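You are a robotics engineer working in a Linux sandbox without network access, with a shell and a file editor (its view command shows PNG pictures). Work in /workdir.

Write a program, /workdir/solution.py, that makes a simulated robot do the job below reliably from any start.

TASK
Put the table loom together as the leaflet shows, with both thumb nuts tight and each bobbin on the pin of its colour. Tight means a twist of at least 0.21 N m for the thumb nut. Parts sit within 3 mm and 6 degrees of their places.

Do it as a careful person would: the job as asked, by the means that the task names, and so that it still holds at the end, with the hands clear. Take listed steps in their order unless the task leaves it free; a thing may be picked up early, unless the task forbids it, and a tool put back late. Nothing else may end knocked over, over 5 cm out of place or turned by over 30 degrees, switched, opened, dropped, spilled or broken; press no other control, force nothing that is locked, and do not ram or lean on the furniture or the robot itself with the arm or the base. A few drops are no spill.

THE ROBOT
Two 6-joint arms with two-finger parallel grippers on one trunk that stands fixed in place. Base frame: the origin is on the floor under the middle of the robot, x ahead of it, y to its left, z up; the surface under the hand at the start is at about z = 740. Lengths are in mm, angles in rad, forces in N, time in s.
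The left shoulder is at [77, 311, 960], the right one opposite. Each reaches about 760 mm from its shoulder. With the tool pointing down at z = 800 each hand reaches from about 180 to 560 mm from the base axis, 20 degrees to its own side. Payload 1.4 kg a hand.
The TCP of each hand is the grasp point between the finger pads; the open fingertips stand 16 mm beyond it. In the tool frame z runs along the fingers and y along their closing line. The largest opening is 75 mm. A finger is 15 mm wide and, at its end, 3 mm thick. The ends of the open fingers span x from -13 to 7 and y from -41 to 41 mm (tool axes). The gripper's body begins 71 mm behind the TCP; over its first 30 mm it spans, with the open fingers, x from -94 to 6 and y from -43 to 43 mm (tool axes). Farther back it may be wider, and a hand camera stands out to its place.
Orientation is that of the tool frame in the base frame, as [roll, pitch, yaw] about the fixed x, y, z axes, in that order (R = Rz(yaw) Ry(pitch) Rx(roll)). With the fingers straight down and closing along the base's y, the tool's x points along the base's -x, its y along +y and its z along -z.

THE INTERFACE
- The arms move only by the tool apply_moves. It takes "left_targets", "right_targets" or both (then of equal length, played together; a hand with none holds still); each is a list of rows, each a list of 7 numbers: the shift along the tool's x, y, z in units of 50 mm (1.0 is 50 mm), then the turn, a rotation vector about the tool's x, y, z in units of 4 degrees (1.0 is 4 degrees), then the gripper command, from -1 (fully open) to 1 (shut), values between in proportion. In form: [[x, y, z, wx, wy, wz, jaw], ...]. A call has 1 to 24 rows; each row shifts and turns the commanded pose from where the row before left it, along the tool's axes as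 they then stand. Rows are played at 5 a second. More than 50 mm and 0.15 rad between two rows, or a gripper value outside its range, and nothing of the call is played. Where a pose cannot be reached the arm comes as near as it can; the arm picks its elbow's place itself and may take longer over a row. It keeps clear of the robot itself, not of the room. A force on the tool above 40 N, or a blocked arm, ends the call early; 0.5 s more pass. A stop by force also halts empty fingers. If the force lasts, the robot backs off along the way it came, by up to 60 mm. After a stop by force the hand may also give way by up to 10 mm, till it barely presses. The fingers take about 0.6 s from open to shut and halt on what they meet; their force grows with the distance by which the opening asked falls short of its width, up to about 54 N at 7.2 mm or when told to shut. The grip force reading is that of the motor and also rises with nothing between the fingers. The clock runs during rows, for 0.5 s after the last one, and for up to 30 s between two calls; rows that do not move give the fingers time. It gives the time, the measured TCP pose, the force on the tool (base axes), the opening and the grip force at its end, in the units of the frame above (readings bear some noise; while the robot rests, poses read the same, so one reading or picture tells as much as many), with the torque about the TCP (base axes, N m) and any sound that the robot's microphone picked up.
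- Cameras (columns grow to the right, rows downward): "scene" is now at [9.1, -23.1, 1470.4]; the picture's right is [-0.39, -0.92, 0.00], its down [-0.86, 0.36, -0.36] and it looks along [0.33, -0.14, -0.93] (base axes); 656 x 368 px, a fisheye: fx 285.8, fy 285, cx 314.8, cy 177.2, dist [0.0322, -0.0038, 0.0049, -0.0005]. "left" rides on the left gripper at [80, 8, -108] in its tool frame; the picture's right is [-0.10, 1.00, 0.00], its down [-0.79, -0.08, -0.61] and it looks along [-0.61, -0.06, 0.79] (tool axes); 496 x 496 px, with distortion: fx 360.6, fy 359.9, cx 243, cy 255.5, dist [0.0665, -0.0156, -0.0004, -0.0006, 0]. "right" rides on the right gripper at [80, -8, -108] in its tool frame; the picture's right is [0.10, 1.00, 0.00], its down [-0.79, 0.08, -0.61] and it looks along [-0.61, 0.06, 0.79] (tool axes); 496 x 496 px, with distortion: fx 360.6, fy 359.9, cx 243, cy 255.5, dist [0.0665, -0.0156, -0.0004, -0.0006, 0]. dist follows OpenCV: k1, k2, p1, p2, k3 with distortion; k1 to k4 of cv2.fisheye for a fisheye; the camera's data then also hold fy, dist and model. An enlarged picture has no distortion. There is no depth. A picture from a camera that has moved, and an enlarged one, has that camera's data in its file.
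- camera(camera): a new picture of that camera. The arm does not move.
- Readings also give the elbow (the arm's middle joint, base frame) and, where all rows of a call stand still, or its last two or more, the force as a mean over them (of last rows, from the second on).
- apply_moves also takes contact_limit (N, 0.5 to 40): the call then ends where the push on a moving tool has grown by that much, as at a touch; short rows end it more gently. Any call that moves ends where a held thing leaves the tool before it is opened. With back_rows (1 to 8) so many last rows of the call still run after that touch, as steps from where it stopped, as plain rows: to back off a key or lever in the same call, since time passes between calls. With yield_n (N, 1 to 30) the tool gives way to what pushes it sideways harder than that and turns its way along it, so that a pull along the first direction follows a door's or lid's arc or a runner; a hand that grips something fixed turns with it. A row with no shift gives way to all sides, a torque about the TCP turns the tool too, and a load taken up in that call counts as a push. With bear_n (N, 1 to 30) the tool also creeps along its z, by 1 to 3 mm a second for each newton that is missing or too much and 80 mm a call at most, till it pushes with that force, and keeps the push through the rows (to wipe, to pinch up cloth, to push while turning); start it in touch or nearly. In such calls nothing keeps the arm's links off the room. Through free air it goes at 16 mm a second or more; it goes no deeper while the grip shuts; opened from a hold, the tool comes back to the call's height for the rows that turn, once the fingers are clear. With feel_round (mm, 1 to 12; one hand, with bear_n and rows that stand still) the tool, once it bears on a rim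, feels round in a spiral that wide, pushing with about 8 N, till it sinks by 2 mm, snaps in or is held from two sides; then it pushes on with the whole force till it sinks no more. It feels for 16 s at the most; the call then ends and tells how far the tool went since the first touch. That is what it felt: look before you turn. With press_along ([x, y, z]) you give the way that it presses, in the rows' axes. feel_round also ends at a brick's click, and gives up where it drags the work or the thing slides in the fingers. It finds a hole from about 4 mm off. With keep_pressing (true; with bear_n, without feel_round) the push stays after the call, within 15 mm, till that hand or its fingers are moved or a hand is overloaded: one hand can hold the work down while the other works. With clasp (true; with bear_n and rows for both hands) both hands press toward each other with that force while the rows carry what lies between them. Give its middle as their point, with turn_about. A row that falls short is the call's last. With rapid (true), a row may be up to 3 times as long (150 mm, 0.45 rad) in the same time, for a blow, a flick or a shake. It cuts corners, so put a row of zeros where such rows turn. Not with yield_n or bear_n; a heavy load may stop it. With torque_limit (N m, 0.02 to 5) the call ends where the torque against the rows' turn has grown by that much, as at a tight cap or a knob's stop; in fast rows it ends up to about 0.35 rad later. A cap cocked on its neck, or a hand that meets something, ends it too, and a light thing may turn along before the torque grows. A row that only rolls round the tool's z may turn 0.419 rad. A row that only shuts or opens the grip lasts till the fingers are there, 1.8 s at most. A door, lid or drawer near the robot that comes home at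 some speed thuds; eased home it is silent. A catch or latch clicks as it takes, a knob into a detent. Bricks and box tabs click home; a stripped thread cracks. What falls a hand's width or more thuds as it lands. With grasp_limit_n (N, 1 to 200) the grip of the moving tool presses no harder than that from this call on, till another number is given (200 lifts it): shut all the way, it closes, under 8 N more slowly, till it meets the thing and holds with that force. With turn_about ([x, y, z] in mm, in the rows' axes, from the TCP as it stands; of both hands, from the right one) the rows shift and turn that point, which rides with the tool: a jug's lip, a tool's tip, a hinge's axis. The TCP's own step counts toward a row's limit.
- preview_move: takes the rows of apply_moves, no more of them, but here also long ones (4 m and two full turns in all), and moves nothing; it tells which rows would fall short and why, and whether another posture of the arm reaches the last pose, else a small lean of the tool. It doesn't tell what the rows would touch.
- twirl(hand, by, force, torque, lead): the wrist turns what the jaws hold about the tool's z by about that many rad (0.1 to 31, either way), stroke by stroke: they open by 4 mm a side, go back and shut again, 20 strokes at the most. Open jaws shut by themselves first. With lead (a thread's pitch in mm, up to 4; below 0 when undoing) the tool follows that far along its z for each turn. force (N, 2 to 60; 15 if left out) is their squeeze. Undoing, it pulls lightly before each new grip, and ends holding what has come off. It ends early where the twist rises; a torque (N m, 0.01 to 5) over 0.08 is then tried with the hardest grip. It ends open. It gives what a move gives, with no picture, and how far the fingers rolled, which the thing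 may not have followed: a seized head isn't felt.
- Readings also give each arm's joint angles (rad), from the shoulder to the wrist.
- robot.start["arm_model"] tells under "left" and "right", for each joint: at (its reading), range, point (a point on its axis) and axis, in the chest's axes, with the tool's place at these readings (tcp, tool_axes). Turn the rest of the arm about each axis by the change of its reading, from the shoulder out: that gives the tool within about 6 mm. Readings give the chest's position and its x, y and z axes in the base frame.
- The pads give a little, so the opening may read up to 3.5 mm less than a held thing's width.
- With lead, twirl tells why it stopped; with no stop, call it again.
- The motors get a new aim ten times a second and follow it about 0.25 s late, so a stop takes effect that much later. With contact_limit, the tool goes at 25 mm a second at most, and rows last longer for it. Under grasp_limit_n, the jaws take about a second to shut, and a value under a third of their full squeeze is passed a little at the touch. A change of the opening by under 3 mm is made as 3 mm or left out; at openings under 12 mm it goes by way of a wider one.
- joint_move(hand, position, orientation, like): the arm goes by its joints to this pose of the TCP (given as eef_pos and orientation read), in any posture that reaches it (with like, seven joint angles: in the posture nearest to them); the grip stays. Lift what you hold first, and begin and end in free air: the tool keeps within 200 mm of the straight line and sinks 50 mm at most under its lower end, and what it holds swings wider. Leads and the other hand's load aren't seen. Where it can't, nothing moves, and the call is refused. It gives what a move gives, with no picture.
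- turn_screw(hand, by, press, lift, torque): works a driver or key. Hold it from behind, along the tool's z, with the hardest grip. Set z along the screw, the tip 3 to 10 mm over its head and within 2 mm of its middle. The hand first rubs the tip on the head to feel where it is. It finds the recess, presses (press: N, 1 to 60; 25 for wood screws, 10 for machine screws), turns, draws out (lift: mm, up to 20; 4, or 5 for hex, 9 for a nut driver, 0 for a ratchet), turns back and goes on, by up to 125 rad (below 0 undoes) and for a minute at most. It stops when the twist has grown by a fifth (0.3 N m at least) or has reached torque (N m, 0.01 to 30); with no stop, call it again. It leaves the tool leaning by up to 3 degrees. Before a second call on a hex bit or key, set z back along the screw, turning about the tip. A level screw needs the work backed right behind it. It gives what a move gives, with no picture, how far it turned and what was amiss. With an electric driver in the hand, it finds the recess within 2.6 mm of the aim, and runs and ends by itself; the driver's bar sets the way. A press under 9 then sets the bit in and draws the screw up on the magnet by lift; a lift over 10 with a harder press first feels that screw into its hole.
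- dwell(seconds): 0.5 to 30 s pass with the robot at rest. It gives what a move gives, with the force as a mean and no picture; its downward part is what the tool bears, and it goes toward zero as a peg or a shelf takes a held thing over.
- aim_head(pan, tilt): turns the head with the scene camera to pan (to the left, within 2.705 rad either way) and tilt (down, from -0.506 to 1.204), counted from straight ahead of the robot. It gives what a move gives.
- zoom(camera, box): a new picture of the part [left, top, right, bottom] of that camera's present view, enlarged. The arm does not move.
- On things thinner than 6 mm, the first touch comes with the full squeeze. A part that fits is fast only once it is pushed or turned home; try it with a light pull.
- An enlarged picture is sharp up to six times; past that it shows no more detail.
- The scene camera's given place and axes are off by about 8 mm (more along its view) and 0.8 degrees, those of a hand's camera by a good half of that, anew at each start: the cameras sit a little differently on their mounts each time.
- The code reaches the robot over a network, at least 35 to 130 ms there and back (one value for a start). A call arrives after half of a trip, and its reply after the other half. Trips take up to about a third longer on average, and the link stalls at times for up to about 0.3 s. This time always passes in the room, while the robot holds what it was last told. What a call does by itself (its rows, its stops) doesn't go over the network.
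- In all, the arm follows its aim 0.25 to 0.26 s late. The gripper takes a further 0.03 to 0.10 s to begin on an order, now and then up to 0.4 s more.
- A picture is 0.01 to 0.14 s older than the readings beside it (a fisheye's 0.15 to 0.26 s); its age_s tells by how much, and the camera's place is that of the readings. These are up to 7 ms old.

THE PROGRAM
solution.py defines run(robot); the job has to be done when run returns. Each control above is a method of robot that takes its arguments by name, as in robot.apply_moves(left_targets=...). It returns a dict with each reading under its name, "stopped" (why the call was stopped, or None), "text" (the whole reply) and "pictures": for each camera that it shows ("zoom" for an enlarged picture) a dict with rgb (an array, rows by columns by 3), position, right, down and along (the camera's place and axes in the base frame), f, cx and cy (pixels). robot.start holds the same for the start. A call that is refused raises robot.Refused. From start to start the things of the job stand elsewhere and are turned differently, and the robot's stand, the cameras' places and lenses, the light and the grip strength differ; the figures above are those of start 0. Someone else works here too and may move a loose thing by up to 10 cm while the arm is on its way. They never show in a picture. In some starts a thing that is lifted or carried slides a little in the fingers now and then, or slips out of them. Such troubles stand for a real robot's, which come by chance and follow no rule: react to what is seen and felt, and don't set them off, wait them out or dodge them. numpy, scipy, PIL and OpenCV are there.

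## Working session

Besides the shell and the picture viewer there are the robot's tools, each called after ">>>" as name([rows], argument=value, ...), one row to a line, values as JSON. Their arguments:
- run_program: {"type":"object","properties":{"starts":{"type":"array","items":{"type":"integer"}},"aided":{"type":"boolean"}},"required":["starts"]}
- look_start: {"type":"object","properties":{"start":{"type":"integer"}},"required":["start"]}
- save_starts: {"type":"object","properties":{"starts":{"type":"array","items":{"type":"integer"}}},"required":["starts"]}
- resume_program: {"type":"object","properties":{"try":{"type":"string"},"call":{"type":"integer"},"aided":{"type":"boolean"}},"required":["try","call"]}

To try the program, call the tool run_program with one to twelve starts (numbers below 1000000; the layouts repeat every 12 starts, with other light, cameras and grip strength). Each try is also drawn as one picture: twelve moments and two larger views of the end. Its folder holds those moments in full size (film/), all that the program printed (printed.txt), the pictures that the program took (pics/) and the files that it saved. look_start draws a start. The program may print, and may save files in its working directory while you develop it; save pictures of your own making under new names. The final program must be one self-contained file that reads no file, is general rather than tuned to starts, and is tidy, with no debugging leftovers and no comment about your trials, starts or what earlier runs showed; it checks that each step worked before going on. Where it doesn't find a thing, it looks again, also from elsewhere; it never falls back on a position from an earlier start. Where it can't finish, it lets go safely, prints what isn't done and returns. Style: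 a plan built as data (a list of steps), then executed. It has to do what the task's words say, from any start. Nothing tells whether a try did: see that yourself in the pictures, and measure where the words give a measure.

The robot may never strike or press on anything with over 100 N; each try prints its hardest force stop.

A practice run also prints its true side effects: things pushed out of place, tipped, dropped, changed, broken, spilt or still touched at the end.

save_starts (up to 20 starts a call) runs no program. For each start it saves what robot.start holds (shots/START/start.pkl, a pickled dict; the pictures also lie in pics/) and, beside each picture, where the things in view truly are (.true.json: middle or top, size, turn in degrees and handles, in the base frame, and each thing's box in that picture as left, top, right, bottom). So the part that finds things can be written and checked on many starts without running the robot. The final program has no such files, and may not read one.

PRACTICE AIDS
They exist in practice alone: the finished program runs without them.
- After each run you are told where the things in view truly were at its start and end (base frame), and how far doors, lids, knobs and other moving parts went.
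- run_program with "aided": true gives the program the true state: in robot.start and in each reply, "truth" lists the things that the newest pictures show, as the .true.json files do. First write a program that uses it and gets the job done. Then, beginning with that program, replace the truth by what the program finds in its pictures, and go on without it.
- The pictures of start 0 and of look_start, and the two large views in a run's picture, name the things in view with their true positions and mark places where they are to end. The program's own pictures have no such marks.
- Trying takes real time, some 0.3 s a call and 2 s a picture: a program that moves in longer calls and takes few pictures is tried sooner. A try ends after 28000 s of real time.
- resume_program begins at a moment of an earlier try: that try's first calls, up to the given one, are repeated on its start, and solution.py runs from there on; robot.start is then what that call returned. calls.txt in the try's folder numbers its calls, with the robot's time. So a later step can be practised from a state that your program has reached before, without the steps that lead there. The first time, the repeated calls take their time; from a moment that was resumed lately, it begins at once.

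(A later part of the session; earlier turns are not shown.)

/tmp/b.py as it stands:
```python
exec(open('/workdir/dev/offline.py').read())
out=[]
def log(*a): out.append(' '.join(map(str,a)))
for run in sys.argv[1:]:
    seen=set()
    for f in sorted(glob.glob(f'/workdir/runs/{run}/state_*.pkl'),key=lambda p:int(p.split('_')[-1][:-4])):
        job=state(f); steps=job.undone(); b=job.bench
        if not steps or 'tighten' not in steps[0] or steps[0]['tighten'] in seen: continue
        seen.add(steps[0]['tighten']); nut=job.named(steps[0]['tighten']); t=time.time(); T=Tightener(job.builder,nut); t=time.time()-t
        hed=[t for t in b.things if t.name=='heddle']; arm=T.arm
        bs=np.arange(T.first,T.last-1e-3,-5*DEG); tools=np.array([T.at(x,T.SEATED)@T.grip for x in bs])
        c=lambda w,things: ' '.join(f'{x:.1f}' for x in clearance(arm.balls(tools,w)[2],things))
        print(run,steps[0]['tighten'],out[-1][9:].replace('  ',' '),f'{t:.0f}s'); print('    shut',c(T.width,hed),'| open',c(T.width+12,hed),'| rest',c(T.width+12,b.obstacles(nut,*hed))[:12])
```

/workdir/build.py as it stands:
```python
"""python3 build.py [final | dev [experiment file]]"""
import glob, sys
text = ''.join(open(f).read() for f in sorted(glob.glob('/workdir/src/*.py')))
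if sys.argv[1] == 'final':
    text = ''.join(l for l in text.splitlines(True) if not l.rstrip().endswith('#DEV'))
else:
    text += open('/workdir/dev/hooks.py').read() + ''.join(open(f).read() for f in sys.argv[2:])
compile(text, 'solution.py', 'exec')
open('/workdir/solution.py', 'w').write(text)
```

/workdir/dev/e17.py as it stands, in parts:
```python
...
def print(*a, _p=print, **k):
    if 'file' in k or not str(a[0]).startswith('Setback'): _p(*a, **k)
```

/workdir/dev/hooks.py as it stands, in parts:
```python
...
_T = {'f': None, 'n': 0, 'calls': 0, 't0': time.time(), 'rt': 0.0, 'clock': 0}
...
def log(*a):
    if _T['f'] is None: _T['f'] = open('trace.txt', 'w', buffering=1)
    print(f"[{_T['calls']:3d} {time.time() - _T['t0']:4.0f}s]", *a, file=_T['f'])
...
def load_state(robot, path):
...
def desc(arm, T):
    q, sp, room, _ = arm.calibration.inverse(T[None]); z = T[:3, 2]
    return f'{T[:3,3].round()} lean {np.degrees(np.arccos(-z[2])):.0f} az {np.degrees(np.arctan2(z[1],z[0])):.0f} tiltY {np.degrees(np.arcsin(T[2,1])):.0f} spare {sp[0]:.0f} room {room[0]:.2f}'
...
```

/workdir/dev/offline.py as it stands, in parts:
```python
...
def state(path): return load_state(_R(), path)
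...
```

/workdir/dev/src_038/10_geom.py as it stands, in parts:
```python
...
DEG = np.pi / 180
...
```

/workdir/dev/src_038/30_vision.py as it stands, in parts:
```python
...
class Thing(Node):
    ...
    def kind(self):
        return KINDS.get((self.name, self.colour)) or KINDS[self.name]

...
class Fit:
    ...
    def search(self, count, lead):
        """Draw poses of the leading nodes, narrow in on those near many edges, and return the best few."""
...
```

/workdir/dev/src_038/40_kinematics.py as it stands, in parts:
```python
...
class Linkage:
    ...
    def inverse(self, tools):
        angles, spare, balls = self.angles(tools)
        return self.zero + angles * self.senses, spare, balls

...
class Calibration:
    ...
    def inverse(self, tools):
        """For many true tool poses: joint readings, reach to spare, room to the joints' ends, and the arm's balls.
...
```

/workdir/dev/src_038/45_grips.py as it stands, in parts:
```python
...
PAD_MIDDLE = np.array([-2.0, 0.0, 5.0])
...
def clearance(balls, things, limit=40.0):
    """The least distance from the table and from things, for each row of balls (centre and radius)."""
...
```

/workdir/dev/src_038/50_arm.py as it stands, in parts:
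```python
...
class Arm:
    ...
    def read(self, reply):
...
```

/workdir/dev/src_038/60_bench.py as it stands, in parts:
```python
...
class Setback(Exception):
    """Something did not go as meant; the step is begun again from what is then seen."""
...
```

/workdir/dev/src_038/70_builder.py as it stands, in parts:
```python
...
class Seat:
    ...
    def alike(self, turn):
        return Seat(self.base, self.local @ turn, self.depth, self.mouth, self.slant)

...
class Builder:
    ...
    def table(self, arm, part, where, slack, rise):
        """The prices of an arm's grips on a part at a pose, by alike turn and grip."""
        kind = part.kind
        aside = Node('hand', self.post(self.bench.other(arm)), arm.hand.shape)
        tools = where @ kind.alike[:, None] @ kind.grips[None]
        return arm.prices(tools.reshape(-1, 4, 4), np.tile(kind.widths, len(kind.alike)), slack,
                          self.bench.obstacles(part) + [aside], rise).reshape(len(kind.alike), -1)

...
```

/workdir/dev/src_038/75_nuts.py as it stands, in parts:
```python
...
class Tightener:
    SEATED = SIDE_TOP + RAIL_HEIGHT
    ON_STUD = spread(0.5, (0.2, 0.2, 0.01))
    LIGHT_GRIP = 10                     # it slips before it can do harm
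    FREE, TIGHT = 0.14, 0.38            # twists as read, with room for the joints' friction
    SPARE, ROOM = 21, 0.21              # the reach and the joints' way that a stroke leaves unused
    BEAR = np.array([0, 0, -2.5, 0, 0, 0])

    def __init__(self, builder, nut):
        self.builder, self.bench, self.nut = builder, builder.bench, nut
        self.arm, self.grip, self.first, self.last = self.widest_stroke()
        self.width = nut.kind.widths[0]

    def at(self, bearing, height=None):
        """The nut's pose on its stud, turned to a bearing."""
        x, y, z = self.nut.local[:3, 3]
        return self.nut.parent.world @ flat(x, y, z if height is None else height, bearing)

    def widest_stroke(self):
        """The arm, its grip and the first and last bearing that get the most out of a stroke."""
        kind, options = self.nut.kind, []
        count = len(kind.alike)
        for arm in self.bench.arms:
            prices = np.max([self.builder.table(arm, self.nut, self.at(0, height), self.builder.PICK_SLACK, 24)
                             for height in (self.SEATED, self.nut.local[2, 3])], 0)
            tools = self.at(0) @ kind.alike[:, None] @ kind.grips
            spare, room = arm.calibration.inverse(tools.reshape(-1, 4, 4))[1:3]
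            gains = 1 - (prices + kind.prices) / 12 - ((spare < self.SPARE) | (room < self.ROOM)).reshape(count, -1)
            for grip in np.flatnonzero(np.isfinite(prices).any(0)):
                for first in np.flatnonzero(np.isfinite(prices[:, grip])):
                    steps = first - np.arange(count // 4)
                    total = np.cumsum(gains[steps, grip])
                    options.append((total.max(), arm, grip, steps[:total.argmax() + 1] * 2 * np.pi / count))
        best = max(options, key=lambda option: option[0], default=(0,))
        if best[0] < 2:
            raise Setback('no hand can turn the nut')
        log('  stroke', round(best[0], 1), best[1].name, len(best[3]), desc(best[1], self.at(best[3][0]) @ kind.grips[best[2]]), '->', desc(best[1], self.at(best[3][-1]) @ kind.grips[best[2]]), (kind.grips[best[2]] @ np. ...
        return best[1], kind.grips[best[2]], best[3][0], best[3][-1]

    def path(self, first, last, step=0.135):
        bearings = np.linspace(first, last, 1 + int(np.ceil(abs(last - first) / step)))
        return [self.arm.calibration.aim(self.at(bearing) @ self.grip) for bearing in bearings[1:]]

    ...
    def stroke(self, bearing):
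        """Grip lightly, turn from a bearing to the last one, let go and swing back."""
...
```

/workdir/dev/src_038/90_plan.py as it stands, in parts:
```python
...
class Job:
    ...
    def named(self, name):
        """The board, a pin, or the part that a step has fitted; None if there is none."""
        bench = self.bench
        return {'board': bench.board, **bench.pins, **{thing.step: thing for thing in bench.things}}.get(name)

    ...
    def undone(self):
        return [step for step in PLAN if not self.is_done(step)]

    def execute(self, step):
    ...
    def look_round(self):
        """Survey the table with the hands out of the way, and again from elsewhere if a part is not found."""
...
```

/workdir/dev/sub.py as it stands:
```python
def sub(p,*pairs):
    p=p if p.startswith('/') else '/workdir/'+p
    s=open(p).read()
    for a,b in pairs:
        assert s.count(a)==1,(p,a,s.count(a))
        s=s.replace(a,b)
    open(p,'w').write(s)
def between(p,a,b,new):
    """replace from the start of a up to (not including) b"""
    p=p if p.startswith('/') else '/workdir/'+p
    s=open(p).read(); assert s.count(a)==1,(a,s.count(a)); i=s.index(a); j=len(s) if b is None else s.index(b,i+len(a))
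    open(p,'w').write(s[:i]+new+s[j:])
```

```bash
cd /workdir && python3 - <<'EOF'
exec(open('dev/sub.py').read())
sub('src/75_nuts.py',
('''    SPARE, ROOM = 21, 0.21              # the reach and the joints' way that a stroke leaves unused
''','''    SPARE, ROOM = 21, 0.21              # the reach and the joints' way that a stroke leaves unused
    SWAY = 3.0                          # the room that it leaves to the heddle, which is loose in its slot
'''),
('''        count = len(kind.alike)
        for arm in self.bench.arms:
            prices = np.max([self.builder.table(arm, self.nut, self.at(0, height), self.builder.PICK_SLACK, 24)
                             for height in (self.SEATED, self.nut.local[2, 3])], 0)
            tools = self.at(0) @ kind.alike[:, None] @ kind.grips
            spare, room = arm.calibration.inverse(tools.reshape(-1, 4, 4))[1:3]
            gains = 1 - (prices + kind.prices) / 12 - ((spare < self.SPARE) | (room < self.ROOM)).reshape(count, -1)
            for grip in np.flatnonzero(np.isfinite(prices).any(0)):
                for first in np.flatnonzero(np.isfinite(prices[:, grip])):
''','''        count, tools = len(kind.alike), self.at(0) @ kind.alike[:, None] @ kind.grips
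        heddle = [thing for thing in self.bench.things if thing.name == 'heddle']
        for arm in self.bench.arms:
            prices = np.max([self.builder.table(arm, self.nut, self.at(0, height), self.builder.PICK_SLACK, 24)
                             for height in (self.SEATED, self.nut.local[2, 3])], 0)
            gains = 1 - (prices + kind.prices) / 12
            for grip in np.flatnonzero(np.isfinite(prices).any(0)):
                spare, room, balls = arm.balls(tools[:, grip], kind.widths[grip])
                gains[:, grip] -= (spare < self.SPARE) | (room < self.ROOM) | (clearance(balls, heddle) < self.SWAY)
                for first in np.flatnonzero(np.isfinite(prices[:, grip])):
'''))
EOF
sed -i 's/^    print(run,steps\[0\]\[.tighten.\],out.*/        print(run,steps[0]["tighten"],out[-1][9:].replace("  "," "))/' /tmp/b.py; python3 /tmp/b.py 034_start72 034_start75 034_start76 034_start77 034_start78 034_start82 | cut -c1-170; cat dev/e8.py | head -12 | cut -c1-200
```

```text
034_start72 right nut 5.4 right 7 [ 606. -157. 865.] lean 68 az 80 tiltY 0 spare 39 room 0.40 -> [ 601. -155. 865.] lean 68 az 50 tiltY 0 spare 142 room 0.83 [-6. 0. 15.]
    shut 8.7 8.0 7.2 6.3 5.3 4.3 3.2 | open 14.6 13.8 12.8 11.7 10.5 9.2 7.7 | rest 3.3 3.3 3.3 
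034_start72 left nut 6.3 left 8 [603. 13. 863.] lean 82 az -55 tiltY -0 spare 122 room 0.66 -> [609. 15. 863.] lean 82 az -90 tiltY -0 spare 29 room 0.22 [-6. 0. 15.] 1s
    shut 3.9 4.9 5.9 6.8 7.5 8.2 8.8 9.5 | open 8.8 10.1 11.3 12.4 13.3 14.1 14.8 15.1 | rest 5.5 5.5 5.5 
034_start75 right nut 5.3 right 7 [609. -57. 865.] lean 67 az 85 tiltY -0 spare 23 room 0.43 -> [603. -55. 865.] lean 67 az 55 tiltY -0 spare 113 room 0.90 [-6. 0. 15.] 1
    shut 9.1 8.5 7.8 7.0 6.1 5.1 4.0 | open 14.9 14.4 13.6 12.6 11.5 10.3 8.9 | rest 3.4 3.4 3.5 
034_start75 left nut 5.5 left 7 [603. 113. 863.] lean 83 az -50 tiltY -0 spare 164 room 0.51 -> [608. 116. 863.] lean 83 az -80 tiltY -0 spare 80 room 0.22 [-6. 0. 15.] 1
    shut 3.1 4.2 5.2 6.1 7.0 7.8 8.5 | open 7.6 9.1 10.4 11.6 12.6 13.6 14.4 | rest 5.5 5.5 5.6 
034_start76 right nut 5.3 right 7 [ 606. -208. 865.] lean 67 az 80 tiltY -0 spare 23 room 0.37 -> [ 601. -205. 865.] lean 67 az 50 tiltY -0 spare 142 room 0.74 [-6. 0. 15
    shut 9.0 8.3 7.5 6.6 5.6 4.6 3.5 | open 14.9 14.1 13.1 12.0 10.8 9.5 8.1 | rest 3.4 3.3 3.3 
034_start76 left nut 6.6 left 9 [602. -38. 863.] lean 90 az -50 tiltY 0 spare 120 room 0.44 -> [609. -36. 863.] lean 90 az -90 tiltY -0 spare 30 room 0.27 [-6. 0. 15.] 1s
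    shut 3.0 4.1 5.1 6.0 6.9 7.6 7.7 7.6 7.6 | open 7.6 7.6 7.7 7.7 7.7 7.7 7.7 7.6 7.6 | rest 4.0 4.0 4.1 
034_start77 right nut 4.4 right 6 [ 606. -207. 866.] lean 60 az 75 tiltY -0 spare 35 room 0.53 -> [ 602. -204. 866.] lean 60 az 50 tiltY -0 spare 119 room 0.82 [-6. 0. 15
    shut 7.8 7.0 6.1 5.2 4.1 3.0 | open 13.6 12.6 11.6 10.4 9.0 7.6 | rest 2.5 2.5 2.5 
034_start77 left nut 7.1 left 9 [602. -37. 864.] lean 82 az -50 tiltY -0 spare 119 room 0.65 -> [610. -34. 864.] lean 82 az -90 tiltY -0 spare 28 room 0.30 [-6. 0. 15.] 1
    shut 3.8 4.9 6.0 6.9 7.8 8.6 9.3 9.9 10.0 | open 8.4 9.8 11.1 12.3 13.4 14.4 14.4 14.1 13.9 | rest 5.4 5.4 5.4 
034_start78 right nut 4.7 right 6 [609. -54. 863.] lean 82 az 85 tiltY -0 spare 54 room 0.24 -> [605. -53. 863.] lean 82 az 60 tiltY -0 spare 124 room 0.69 [-3. 0. 15.] 1
    shut 8.6 7.8 6.8 5.8 4.7 3.5 | open 14.6 13.7 12.6 11.5 10.1 8.7 | rest 5.3 5.3 5.3 
034_start78 left nut 5.4 left 7 [604. 113. 864.] lean 75 az -55 tiltY -0 spare 142 room 0.75 -> [609. 115. 864.] lean 75 az -85 tiltY -0 spare 33 room 0.27 [-6. 0. 15.] 1
    shut 3.7 4.8 5.7 6.6 7.5 8.2 8.8 | open 8.6 9.9 11.2 12.3 13.2 14.1 14.8 | rest 4.1 4.1 4.2 
034_start82 right nut 5.3 right 7 [ 608. -106. 865.] lean 67 az 85 tiltY -0 spare 23 room 0.40 -> [ 602. -104. 865.] lean 67 az 55 tiltY -0 spare 126 room 0.83 [-6. 0. 15
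    shut 9.1 8.1 7.3 6.5 5.6 4.6 3.6 | open 14.6 14.0 13.1 12.2 11.1 9.8 8.5 | rest 3.4 3.4 3.4 
034_start82 left nut 5.5 left 7 [602. 65. 864.] lean 83 az -55 tiltY -0 spare 146 room 0.61 -> [608. 67. 864.] lean 83 az -85 tiltY -0 spare 61 room 0.23 [-6. 0. 15.] 1s
    shut 3.9 5.0 5.9 6.8 7.6 8.3 8.9 | open 8.8 10.2 11.3 12.4 13.4 14.2 14.8 | rest 5.4 5.4 5.4 
def nut_truth(b, nut):
    ts = [t for t in b.robot.last.get('truth') or [] if 'nut' in t['name']]
    t = min(ts, key=lambda t: np.linalg.norm(np.array(t['centre']) - nut.at)) if ts else None
    s = [(t['centre'], t['yaw']) for t in b.robot.last.get('truth') or [] if 'side' in t['name'] and t['centre'][1] < 0]
    return t and (t['centre'], t['yaw'], t['tilt'], s)
def experiment(R):
    b = load_state(R, '/workdir/runs/021_start3/state_358.pkl'); B = Builder(b); L, A = b.arms
    nut = [t for t in b.things if 'nut' in t.name and t.parent][0]; K = nut.kind
    T = Tightener(B, nut); arm = T.arm; first = heading(nut.local); last = first - 40 * DEG
    T.grip = min(K.grips, key=lambda g: distance(nut.world @ g, arm.aimed)); opening = 40.4; down = [0, 0, -2.5, 0, 0, 0]
    def note(tag, at):
        r = R.last; tw = T.twist(); s = 'twist %.3f' % tw, 'T', arm.torque * 100, 'F', arm.force, 'w', arm.width, 'ff', r[arm.name + '_finger_force'], 'off', dg(gap(T.at(at) @ T.grip, arm.hand.local))
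```

```bash
cd /workdir && cat > dev/e18.py <<'EOF'
# resume before a nut is tightened; log how the loom moves
STATE, SWAY = '/workdir/runs/034_start77/state_558.pkl', 3.0
def experiment(R):
    s0 = R.start; job = load_state(R, STATE); b = job.bench; Tightener.SWAY = SWAY
    for a in b.arms: a.read(s0)
    _sight = Builder.sight; seen = []
    def sight(self, *a, **k):
        _sight(self, *a, **k); tr = R.last.get('truth') or []
        s = sorted([t for t in tr if 'loom side' in t['name']], key=lambda t: t['centre'][1]); h = [t for t in tr if 'heddle' in t['name']]
        if len(s) == 2 and h:
            seen.append((*s[0]['centre'][:2], *s[1]['centre'][:2], h[0]['centre'][0], h[0]['tilt'])); log('TRUE', seen[-1])
    Builder.sight = sight
    step = job.undone()[0]; c0 = _T['calls']
    for _ in range(5):
        try: job.execute(step); break
        except Setback as e: print('setback', e); log('SETBACK', e); job.look_round()
    print(SWAY, step, 'calls', _T['calls'] - c0, 'first', seen[0], 'last', seen[-1], 'tilts', [s[-1] for s in seen if s[-1]])
EOF
python3 build.py dev dev/e18.py
```

```text
(no output)
```

>>> resume_program(try="034_start77", call=558, aided=true)

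```text
start 77: the program ran to its end; ended at 1198 s after 145 calls; force stops 0; side effects: none; picture: runs/039_start77/film.png
truly, at the start (base frame, mm): loom side middle [549.0, 237.0, 797.0], turned -86.0 degrees; top rail middle [555.0, 138.0, 750.0], turned -86.0 degrees; loom side middle [552.0, 188.0, 797.0], turned -86.0 degrees; top rail middle [558.0, 88.0, 750.0], turned -86.0 degrees; kilim roller middle [584.0, -376.0, 760.0], turned -87.0 degrees; warp roller middle [647.0, -373.0, 760.0], turned -87.0 degrees; slatted heddle middle [561.0, 38.0, 803.0], turned 4.0 degrees; weaving comb middle [487.0, -471.0, 790.0], turned 3.0 degrees; red bobbin middle [521.0, -411.0, 766.0], turned -87.0 degrees; blue bobbin middle [515.0, -287.0, 766.0], turned -87.0 degrees; yellow bobbin middle [518.0, -349.0, 766.0], turned -87.0 degrees; thumb nut middle [454.0, -322.0, 751.0], turned 93.0 degrees; thumb nut middle [457.0, -387.0, 751.0], turned 93.0 degrees; yellow t-shirt middle [635.0, 384.0, 775.0], its own corners (two of the hem, then the upper outer ends) [[656.0, 294.0, 754.0], [669.0, 379.0, 742.0], [707.0, 454.0, 741.0], [545.0, 345.0, 744.0]], the middle of its top edge [594.0, 470.0, 744.0], 22% lying open; red yarn tray middle [553.0, -378.0, 747.0], turned -87.0 degrees
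truly, at the end (base frame, mm): loom side middle [610.0, -45.0, 801.0], turned -90.0 degrees; top rail middle [610.0, -45.0, 838.0], turned -90.0 degrees; loom side middle [610.0, -196.0, 801.0], turned -90.0 degrees; top rail middle [610.0, -196.0, 838.0], turned -90.0 degrees; kilim roller middle [550.0, -118.0, 818.0], turned -90.0 degrees; warp roller middle [670.0, -119.0, 818.0], turned 90.0 degrees; slatted heddle middle [610.0, -121.0, 807.0], turned -90.0 degrees; weaving comb middle [487.0, -471.0, 790.0], turned 3.0 degrees; red bobbin middle [520.0, -411.0, 766.0], turned -87.0 degrees; blue bobbin middle [515.0, -287.0, 766.0], turned -87.0 degrees; yellow bobbin middle [518.0, -349.0, 766.0], turned -87.0 degrees; thumb nut middle [610.0, -196.0, 851.0], turned 98.0 degrees; thumb nut middle [610.0, -45.0, 851.0], turned 88.0 degrees; loom board middle [585.0, -120.0, 766.0], turned -90.0 degrees; red frame tray middle [555.0, 138.0, 747.0], turned -86.0 degrees; loom leaflet middle [819.0, -130.0, 873.0], turned -88.0 degrees
3.0 {'tighten': 'left nut'} calls 145 first (610.0, -195.0, 609.0, -45.0, 610.0, 0) last (610.0, -196.0, 610.0, -45.0, 610.0, 0) tilts [4, 4, 3]
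```

```bash
cd /workdir && grep -v "lag \[\|look\|nut at" runs/039_start77/trace.txt | sed -E 's/ +/ /g' | cut -c1-140 | awk '{k=$0; sub(/^\[[^]]*\]/,"",k); if (k!=p) print; p=k}' | head -50; grep -B1 "stroke lagged" runs/039_start77/trace.txt | grep "lag \[" | sed -E 's/ +/ /g'
```

```text
[558 0s] calibrate left: 23 postures, doubt 1.4
[558 0s] calibrate right: 42 postures, doubt 1.2
[558 1s] stroke 7.1 left 9 [602. -37. 864.] lean 82 az -50 tiltY -0 spare 119 room 0.65 -> [610. -34. 864.] lean 82 az -90 tiltY -0 spare 28
[561 11s] TRUE (610.0, -195.0, 609.0, -45.0, 610.0, 0)
[563 15s] at grip, off [0. 1.5 2.7 0.2 0. 0.3]
[565 18s] TRUE (610.0, -195.0, 609.0, -45.0, 610.0, 0)
[565 18s] at grip, off [-0.4 -1.5 2.4 -0.1 -0.2 0. ]
[567 21s] TRUE (610.0, -195.0, 609.0, -45.0, 610.0, 0)
[567 21s] at grip, off [ 0. -0.6 -0.6 0.2 0.3 0. ]
[574 62s] TRUE (610.0, -195.0, 610.0, -46.0, 610.0, 0)
[581 101s] TRUE (610.0, -195.0, 609.0, -46.0, 610.0, 0)
[609 235s] TRUE (610.0, -195.0, 610.0, -46.0, 610.0, 0)
[616 261s] TRUE (610.0, -195.0, 610.0, -46.0, 606.0, 4)
[623 292s] TRUE (610.0, -196.0, 610.0, -45.0, 610.0, 0)
[630 319s] TRUE (610.0, -196.0, 610.0, -46.0, 606.0, 4)
[637 345s] TRUE (610.0, -196.0, 610.0, -46.0, 610.0, 0)
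[670 465s] twist 0.04 w 27.6
[671 467s] twist 0.05 w 27.6
[672 468s] twist 0.03 w 27.6
[678 494s] TRUE (610.0, -196.0, 610.0, -46.0, 607.0, 3)
[680 499s] twist 0.07 w 27.6
[681 501s] twist 0.09 w 27.6
[688 522s] TRUE (610.0, -196.0, 610.0, -46.0, 610.0, 0)
[690 525s] twist 0.07 w 26.0
[691 527s] twist 0.19 w 26.0
[692 528s] twist 0.13 w 26.0
[698 548s] TRUE (610.0, -196.0, 610.0, -45.0, 610.0, 0)
[700 551s] twist 0.25 w 27.6
[701 553s] twist 0.41 w 27.6
[703 558s] end; robot time 532 cpu 28 clock 1197.8
```

```bash
cd /workdir && python3 - <<'EOF'
exec(open('dev/sub.py').read())
between('src/75_nuts.py','    def widest_stroke(self):','    def path(self, first','''    def strokes(self, arm):
        """An arm's strokes: the worth, the grip and the bearings of each."""
        kind = self.nut.kind
        count, tools = len(kind.alike), self.at(0) @ kind.alike[:, None] @ kind.grips
        heddle = [thing for thing in self.bench.things if thing.name == 'heddle']
        prices = np.max([self.builder.table(arm, self.nut, self.at(0, height), self.builder.PICK_SLACK, 24)
                         for height in (self.SEATED, self.nut.local[2, 3])], 0) + kind.prices
        for grip in np.flatnonzero(np.isfinite(prices).any(0)):
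            spare, room, balls = arm.balls(tools[:, grip], kind.widths[grip])
            clear = clearance(balls, heddle)
            gains = 1 - prices[:, grip] / 12 - ((spare < self.SPARE) | (room < self.ROOM) | (clear < 1))
            for first in np.flatnonzero(np.isfinite(prices[:, grip])):
                steps = first - np.arange(count // 4)
                worth = np.cumsum(gains[steps]) - 2.2 * (clear[first] < self.SWAY)
                yield worth.max(), kind.grips[grip], steps[:worth.argmax() + 1] * 2 * np.pi / count

    def widest_stroke(self):
        """The arm, its grip and the first and last bearing that get the most out of a stroke."""
        options = [(arm, *stroke) for arm in self.bench.arms for stroke in self.strokes(arm) if stroke[0] > 2]
        if not options:
            raise Setback('no hand can turn the nut')
        arm, _, grip, bearings = max(options, key=lambda each: (np.ptp(each[3]) > self.SHORT, each[1]))
        log('  stroke', round(_, 1), arm.name, len(bearings), desc(arm, self.at(bearings[0]) @ grip), '->', desc(arm, self.at(bearings[-1]) @ grip), (grip @ np.r_[PAD_MIDDLE, 1])[:3])  #DEV
        return arm, grip, bearings[0], bearings[-1]

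''')
sub('src/75_nuts.py',('''    SWAY = 3.0                          # the room that it leaves to the heddle, which is loose in its slot
''','''    SWAY = 3.0                          # the room that the shutting fingers leave to the heddle, which is loose
    SHORT = 27 * DEG                    # a shorter stroke may be undone when the pads square the nut up
'''))
EOF
sed -i 's/; print(.    shut.*$//' /tmp/b.py; tail -2 /tmp/b.py | cut -c1-200; cat > /tmp/b2.py <<'EOF'
exec(open('/workdir/dev/offline.py').read())
out=[]
def log(*a): out.append(' '.join(map(str,a)))
import re
for run in sys.argv[1:]:
    seen=set(); line=run
    for f in sorted(glob.glob(f'/workdir/runs/{run}/state_*.pkl'),key=lambda p:int(p.split('_')[-1][:-4]))[7:]:
        job=state(f); steps=job.undone(); b=job.bench
        if not steps or 'tighten' not in steps[0] or steps[0]['tighten'] in seen: continue
        seen.add(steps[0]['tighten']); nut=job.named(steps[0]['tighten']); T=Tightener(job.builder,nut)
        hed=[t for t in b.things if t.name=='heddle']; arm=T.arm
        c=clearance(arm.balls(np.array([T.at(x,T.SEATED)@T.grip for x in (T.first,T.last)]),T.width)[2],hed)
        line+=f" | {steps[0]['tighten'][0]} {arm.name[0]} {(T.first-T.last)/DEG:.0f} deg lean {re.search('lean ([0-9]+)',out[-1])[1]} az {re.findall('az (-?[0-9]+)',out[-1])} clear {c[0]:.1f} {c[1]:.1f} {(T.grip@np.r_[PAD_MIDDLE,1])[[0,2]].round()}"
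    print(line,flush=True)
EOF
python3 /tmp/b2.py $(cd runs; ls -d 034_start* 032_start6[0-46-9] 032_start7*)
```

```text
        c=lambda w,things: ' '.join(f'{x:.1f}' for x in clearance(arm.balls(tools,w)[2],things))
        print(run,steps[0]['tighten'],out[-1][9:].replace('  ',' '),f'{t:.0f}s')
032_start60 | r r 40 deg lean 67 az ['80', '40'] clear 8.1 1.4 [-6. 15.] | l l 40 deg lean 82 az ['-50', '-90'] clear 3.2 9.8 [-6. 15.]
032_start61 | r r 40 deg lean 68 az ['80', '40'] clear 8.4 1.1 [-6. 15.] | l l 35 deg lean 82 az ['-55', '-90'] clear 4.1 9.5 [-6. 15.]
032_start62 | r r 35 deg lean 67 az ['80', '45'] clear 8.5 1.8 [-6. 15.] | l l 35 deg lean 82 az ['-55', '-90'] clear 3.4 9.6 [-6. 15.]
032_start63 | r r 40 deg lean 67 az ['85', '45'] clear 8.7 1.4 [-6. 15.] | l l 30 deg lean 83 az ['-50', '-80'] clear 3.0 8.4 [-6. 15.]
032_start64 | r r 35 deg lean 67 az ['80', '45'] clear 8.9 2.2 [-6. 15.] | l l 40 deg lean 90 az ['-50', '-90'] clear 3.1 7.8 [-6. 15.]
032_start66 | r r 45 deg lean 67 az ['85', '40'] clear 9.7 1.3 [-6. 15.] | l l 35 deg lean 75 az ['-50', '-85'] clear 3.2 9.3 [-6. 15.]
032_start67 | r r 40 deg lean 68 az ['80', '40'] clear 8.2 1.1 [-6. 15.] | l l 35 deg lean 82 az ['-50', '-85'] clear 3.1 9.2 [-6. 15.]
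032_start68 | r r 40 deg lean 60 az ['80', '40'] clear 8.4 1.1 [-6. 15.] | l l 35 deg lean 90 az ['-50', '-85'] clear 3.2 7.2 [-6. 15.]
032_start69 | r r 40 deg lean 67 az ['85', '45'] clear 9.2 1.9 [-6. 15.] | l l 30 deg lean 75 az ['-55', '-85'] clear 3.6 8.7 [-6. 15.]
032_start70 | r r 40 deg lean 67 az ['85', '45'] clear 9.0 1.7 [-6. 15.] | l l 30 deg lean 82 az ['-55', '-85'] clear 4.0 8.9 [-6. 15.]
032_start71 | r r 45 deg lean 67 az ['80', '35'] clear 8.9 1.1 [-6. 15.] | l l 40 deg lean 82 az ['-50', '-90'] clear 3.4 9.3 [-6. 15.]
034_start72 | r r 40 deg lean 68 az ['80', '40'] clear 8.7 1.1 [-6. 15.] | l l 35 deg lean 82 az ['-55', '-90'] clear 3.9 9.5 [-6. 15.]
034_start73 | r r 35 deg lean 67 az ['80', '45'] clear 8.6 1.8 [-6. 15.] | l l 35 deg lean 83 az ['-55', '-90'] clear 3.9 10.0 [-6. 15.]
034_start74 | r r 40 deg lean 60 az ['80', '40'] clear 8.5 1.1 [-6. 15.] | l l 40 deg lean 82 az ['-50', '-90'] clear 3.7 9.7 [-6. 15.]
034_start75 | r r 45 deg lean 67 az ['85', '40'] clear 9.1 1.4 [-6. 15.] | l l 30 deg lean 83 az ['-50', '-80'] clear 3.1 8.5 [-6. 15.]
034_start76 | r r 45 deg lean 67 az ['80', '35'] clear 9.0 1.3 [-6. 15.] | l l 40 deg lean 90 az ['-50', '-90'] clear 3.0 7.6 [-6. 15.]
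034_start77 | r r 40 deg lean 52 az ['75', '35'] clear 7.9 1.2 [-6. 15.] | l l 40 deg lean 82 az ['-50', '-90'] clear 3.8 10.0 [-6. 15.]
034_start78 | r r 40 deg lean 67 az ['80', '40'] clear 8.2 1.4 [-6. 15.] | l l 30 deg lean 75 az ['-55', '-85'] clear 3.7 8.8 [-6. 15.]
034_start79 | r r 40 deg lean 67 az ['80', '40'] clear 8.3 1.7 [-6. 15.] | l l 35 deg lean 82 az ['-50', '-85'] clear 3.2 9.2 [-6. 15.]
034_start80 | r r 40 deg lean 45 az ['75', '35'] clear 7.9 1.0 [-6. 15.] | l l 45 deg lean 82 az ['-40', '-85'] clear 0.5 8.5 [-6. 15.]
034_start81 | r r 45 deg lean 68 az ['85', '40'] clear 9.0 1.2 [-6. 15.] | l l 30 deg lean 75 az ['-55', '-85'] clear 3.6 8.7 [-6. 15.]
034_start82 | r r 45 deg lean 67 az ['85', '40'] clear 9.1 1.4 [-6. 15.] | l l 30 deg lean 83 az ['-55', '-85'] clear 3.9 8.9 [-6. 15.]
034_start83 | r r 40 deg lean 68 az ['80', '40'] clear 8.5 1.5 [-6. 15.] | l l 40 deg lean 82 az ['-50', '-90'] clear 3.3 9.6 [-6. 15.]
```

```bash
cd /workdir && python3 - <<'EOF'
exec(open('dev/sub.py').read())
sub('src/75_nuts.py',('len(kind.alike), self.at(0) @ kind.alike[:, None] @ kind.grips','len(kind.alike), self.at(0, self.SEATED) @ kind.alike[:, None] @ kind.grips'))
EOF
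python3 /tmp/b2.py $(cd runs; ls -d 034_start* 031_start5[0-5]); cat >> /tmp/b2.py <<'EOF'
EOF
cat src/80_rollers.py
```

```text
031_start50 | r r 40 deg lean 75 az ['85', '45'] clear 8.8 1.5 [-6. 15.] | l l 35 deg lean 82 az ['-55', '-90'] clear 4.1 9.9 [-6. 15.]
031_start51 | r r 45 deg lean 67 az ['85', '40'] clear 9.2 1.4 [-6. 15.] | l l 30 deg lean 75 az ['-55', '-85'] clear 3.8 8.8 [-6. 15.]
031_start52 | r r 40 deg lean 67 az ['80', '40'] clear 8.7 1.7 [-6. 15.] | l l 35 deg lean 82 az ['-55', '-90'] clear 3.7 9.1 [-6. 15.]
031_start53 | r r 40 deg lean 67 az ['80', '40'] clear 8.0 1.2 [-6. 15.] | l l 35 deg lean 82 az ['-55', '-90'] clear 3.3 9.6 [-6. 15.]
031_start54 | r r 50 deg lean 67 az ['85', '35'] clear 9.7 1.2 [-6. 15.] | l l 30 deg lean 75 az ['-55', '-85'] clear 3.8 8.8 [-6. 15.]
031_start55 | r r 45 deg lean 60 az ['80', '35'] clear 9.2 1.0 [-6. 15.] | l l 30 deg lean 82 az ['-55', '-85'] clear 3.7 8.5 [-6. 15.]
034_start72 | r r 40 deg lean 68 az ['80', '40'] clear 8.7 1.1 [-6. 15.] | l l 35 deg lean 82 az ['-55', '-90'] clear 3.9 9.5 [-6. 15.]
034_start73 | r r 35 deg lean 67 az ['80', '45'] clear 8.6 1.8 [-6. 15.] | l l 35 deg lean 83 az ['-55', '-90'] clear 3.9 10.0 [-6. 15.]
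034_start74 | r r 40 deg lean 60 az ['80', '40'] clear 8.5 1.1 [-6. 15.] | l l 40 deg lean 82 az ['-50', '-90'] clear 3.7 9.7 [-6. 15.]
034_start75 | r r 45 deg lean 67 az ['85', '40'] clear 9.1 1.4 [-6. 15.] | l l 30 deg lean 83 az ['-50', '-80'] clear 3.1 8.5 [-6. 15.]
034_start76 | r r 45 deg lean 67 az ['80', '35'] clear 9.0 1.3 [-6. 15.] | l l 40 deg lean 90 az ['-50', '-90'] clear 3.0 7.6 [-6. 15.]
034_start77 | r r 40 deg lean 52 az ['75', '35'] clear 7.9 1.2 [-6. 15.] | l l 40 deg lean 82 az ['-50', '-90'] clear 3.8 10.0 [-6. 15.]
034_start78 | r r 45 deg lean 67 az ['85', '40'] clear 9.2 1.4 [-6. 15.] | l l 30 deg lean 75 az ['-55', '-85'] clear 3.7 8.8 [-6. 15.]
034_start79 | r r 40 deg lean 67 az ['80', '40'] clear 8.3 1.7 [-6. 15.] | l l 35 deg lean 82 az ['-50', '-85'] clear 3.2 9.2 [-6. 15.]
034_start80 | r r 35 deg lean 68 az ['80', '45'] clear 8.4 1.6 [-6. 15.] | l l 30 deg lean 82 az ['-55', '-85'] clear 3.0 8.5 [-6. 15.]
034_start81 | r r 45 deg lean 68 az ['85', '40'] clear 9.0 1.2 [-6. 15.] | l l 30 deg lean 75 az ['-55', '-85'] clear 3.6 8.7 [-6. 15.]
034_start82 | r r 45 deg lean 67 az ['85', '40'] clear 9.1 1.4 [-6. 15.] | l l 30 deg lean 83 az ['-55', '-85'] clear 3.9 8.9 [-6. 15.]
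034_start83 | r r 40 deg lean 68 az ['80', '40'] clear 8.5 1.5 [-6. 15.] | l l 40 deg lean 82 az ['-50', '-90'] clear 3.3 9.6 [-6. 15.]


# ---------------------------------------------------------------------------
# Centring a part in its play: turning the nuts can shift the rollers and tilt the heddle
# ---------------------------------------------------------------------------

class Centrer:
    # The way in which a part gives (board's axes), the point to watch, its depth, its allowed offset, and the doubt.
    PLAYS = {'roller': (EY, 0 * EZ, KNOB_END, 1.5, spread((0.5, 4, 0.2), (0.15, 0.15, 0.5))),
             'heddle': (EX, 114 * EZ, 5.0, 3.0, spread(0.4, (0.2, 2.5, 0.3)))}
    TIPS = np.vstack([np.linspace((tip, side * 2.6, FINGER_TIP), (knee, side * 7.4, -11), 18)
                      for tip, knee in ((-6, -28), (FINGER_EDGE, FINGER_EDGE)) for side in (-1, 1)])

    def __init__(self, builder, part):
        self.builder, self.bench, self.part = builder, builder.bench, part
        self.way, self.point, self.depth, self.allowed, self.doubt = self.PLAYS[part.name]

    def offset(self, arm):
        """How far the part is seen to be off the frame's middle."""
        self.builder.sight(arm, self.part, self.doubt, watched=True)
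        log(f'  {self.part.name} at {(apply(self.part.local, self.point) - FRAME_X * EX) @ self.way:.2f}', truth_of(self.bench, self.part))  #DEV
        return (apply(self.part.local, self.point) - FRAME_X * EX) @ self.way

    def easiest_poke(self, out, offset):
        """The arm and tool pose at which shut fingertips touch the centred part's face that looks in a direction."""
        face, tools = apply(self.part.world, self.point) + out * (self.depth - offset), []
        for bearing, lean, roll in itertools.product(range(-90, 91, 10), range(15, 91, 15), range(0, 360, 30)):
            axes = rot(EZ * bearing * DEG) @ rot(-EY * lean * DEG) @ DOWN @ rot(EZ * roll * DEG)
            tips = self.TIPS @ axes.T
            tips = tips[tips[:, 2] < tips[:, 2].min() + 8]
            tools.append(pose(face - np.r_[tips[(tips @ out).argmin(), :2], tips[:, 2].min() + 4], axes))
        tools, arms = np.array(tools), self.bench.arms
        stops = ((0, self.bench.obstacles(self.part)), (offset + 5, [self.part]), (35, self.bench.obstacles()))
        prices = np.array([[arm.prices(pose(out * back) - np.eye(4) + tools, np.zeros(len(tools)), 3.0, things, 24)
                            for back, things in stops] for arm in arms]).sum(1)
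        prices += 3 * (1 + tools[:, :3, 2] @ out)
        if not np.isfinite(prices.min()):
            raise Setback(f'no hand gets at the {self.part.name}')
        i, j = np.unravel_index(prices.argmin(), prices.shape)
        log(f'  poke {prices.min():.1f} {arms[i].name}', desc(arms[i], tools[j]), 'x', tools[j][:3, 0])  #DEV
        return arms[i], tools[j]

    def nudge(self, offset):
        """Push the part back by an offset, in steps that shrink with what is left of it."""
        builder, out = self.builder, np.sign(offset) * self.bench.board.world[:3, :3] @ self.way
        arm, goal = self.easiest_poke(out, abs(offset))
        builder.set_watch(arm)
        builder.go(arm, [arm.aim] * 3, 0.0)
        height = builder.arrive(arm, goal, out, 16)
        self.offset(arm)
        builder.descend(arm, goal, out, height, abs(offset) + 3)
        for _ in range(10):
            left = np.sign(offset) * self.offset(arm)
            ahead = (arm.hand.at - goal[:3, 3]) @ out
            log('  poke off', dg(gap(goal, arm.hand.local)))  #DEV
            if left < 0.6 * self.allowed or ahead < -3:
                break
            builder.go(arm, arm.line(shifted(arm.aimed, -out * max(0.7, 0.6 * max(left, ahead)))))
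        builder.go(arm, arm.line(shifted(arm.aimed, out * height), step=6))
        return arm

    def centre(self):
        arm = self.bench.arms[0]
        for _ in range(4):
            offset = self.offset(arm)
            if abs(offset) < self.allowed:
                self.part.checked = True
                return
            arm = self.nudge(offset)
        raise Setback(f'the {self.part.name} does not stay in the middle')
```

```bash
cd /workdir && python3 build.py final && awk 'length>120' solution.py | wc -l && python3 build.py dev
```

```text
0
```

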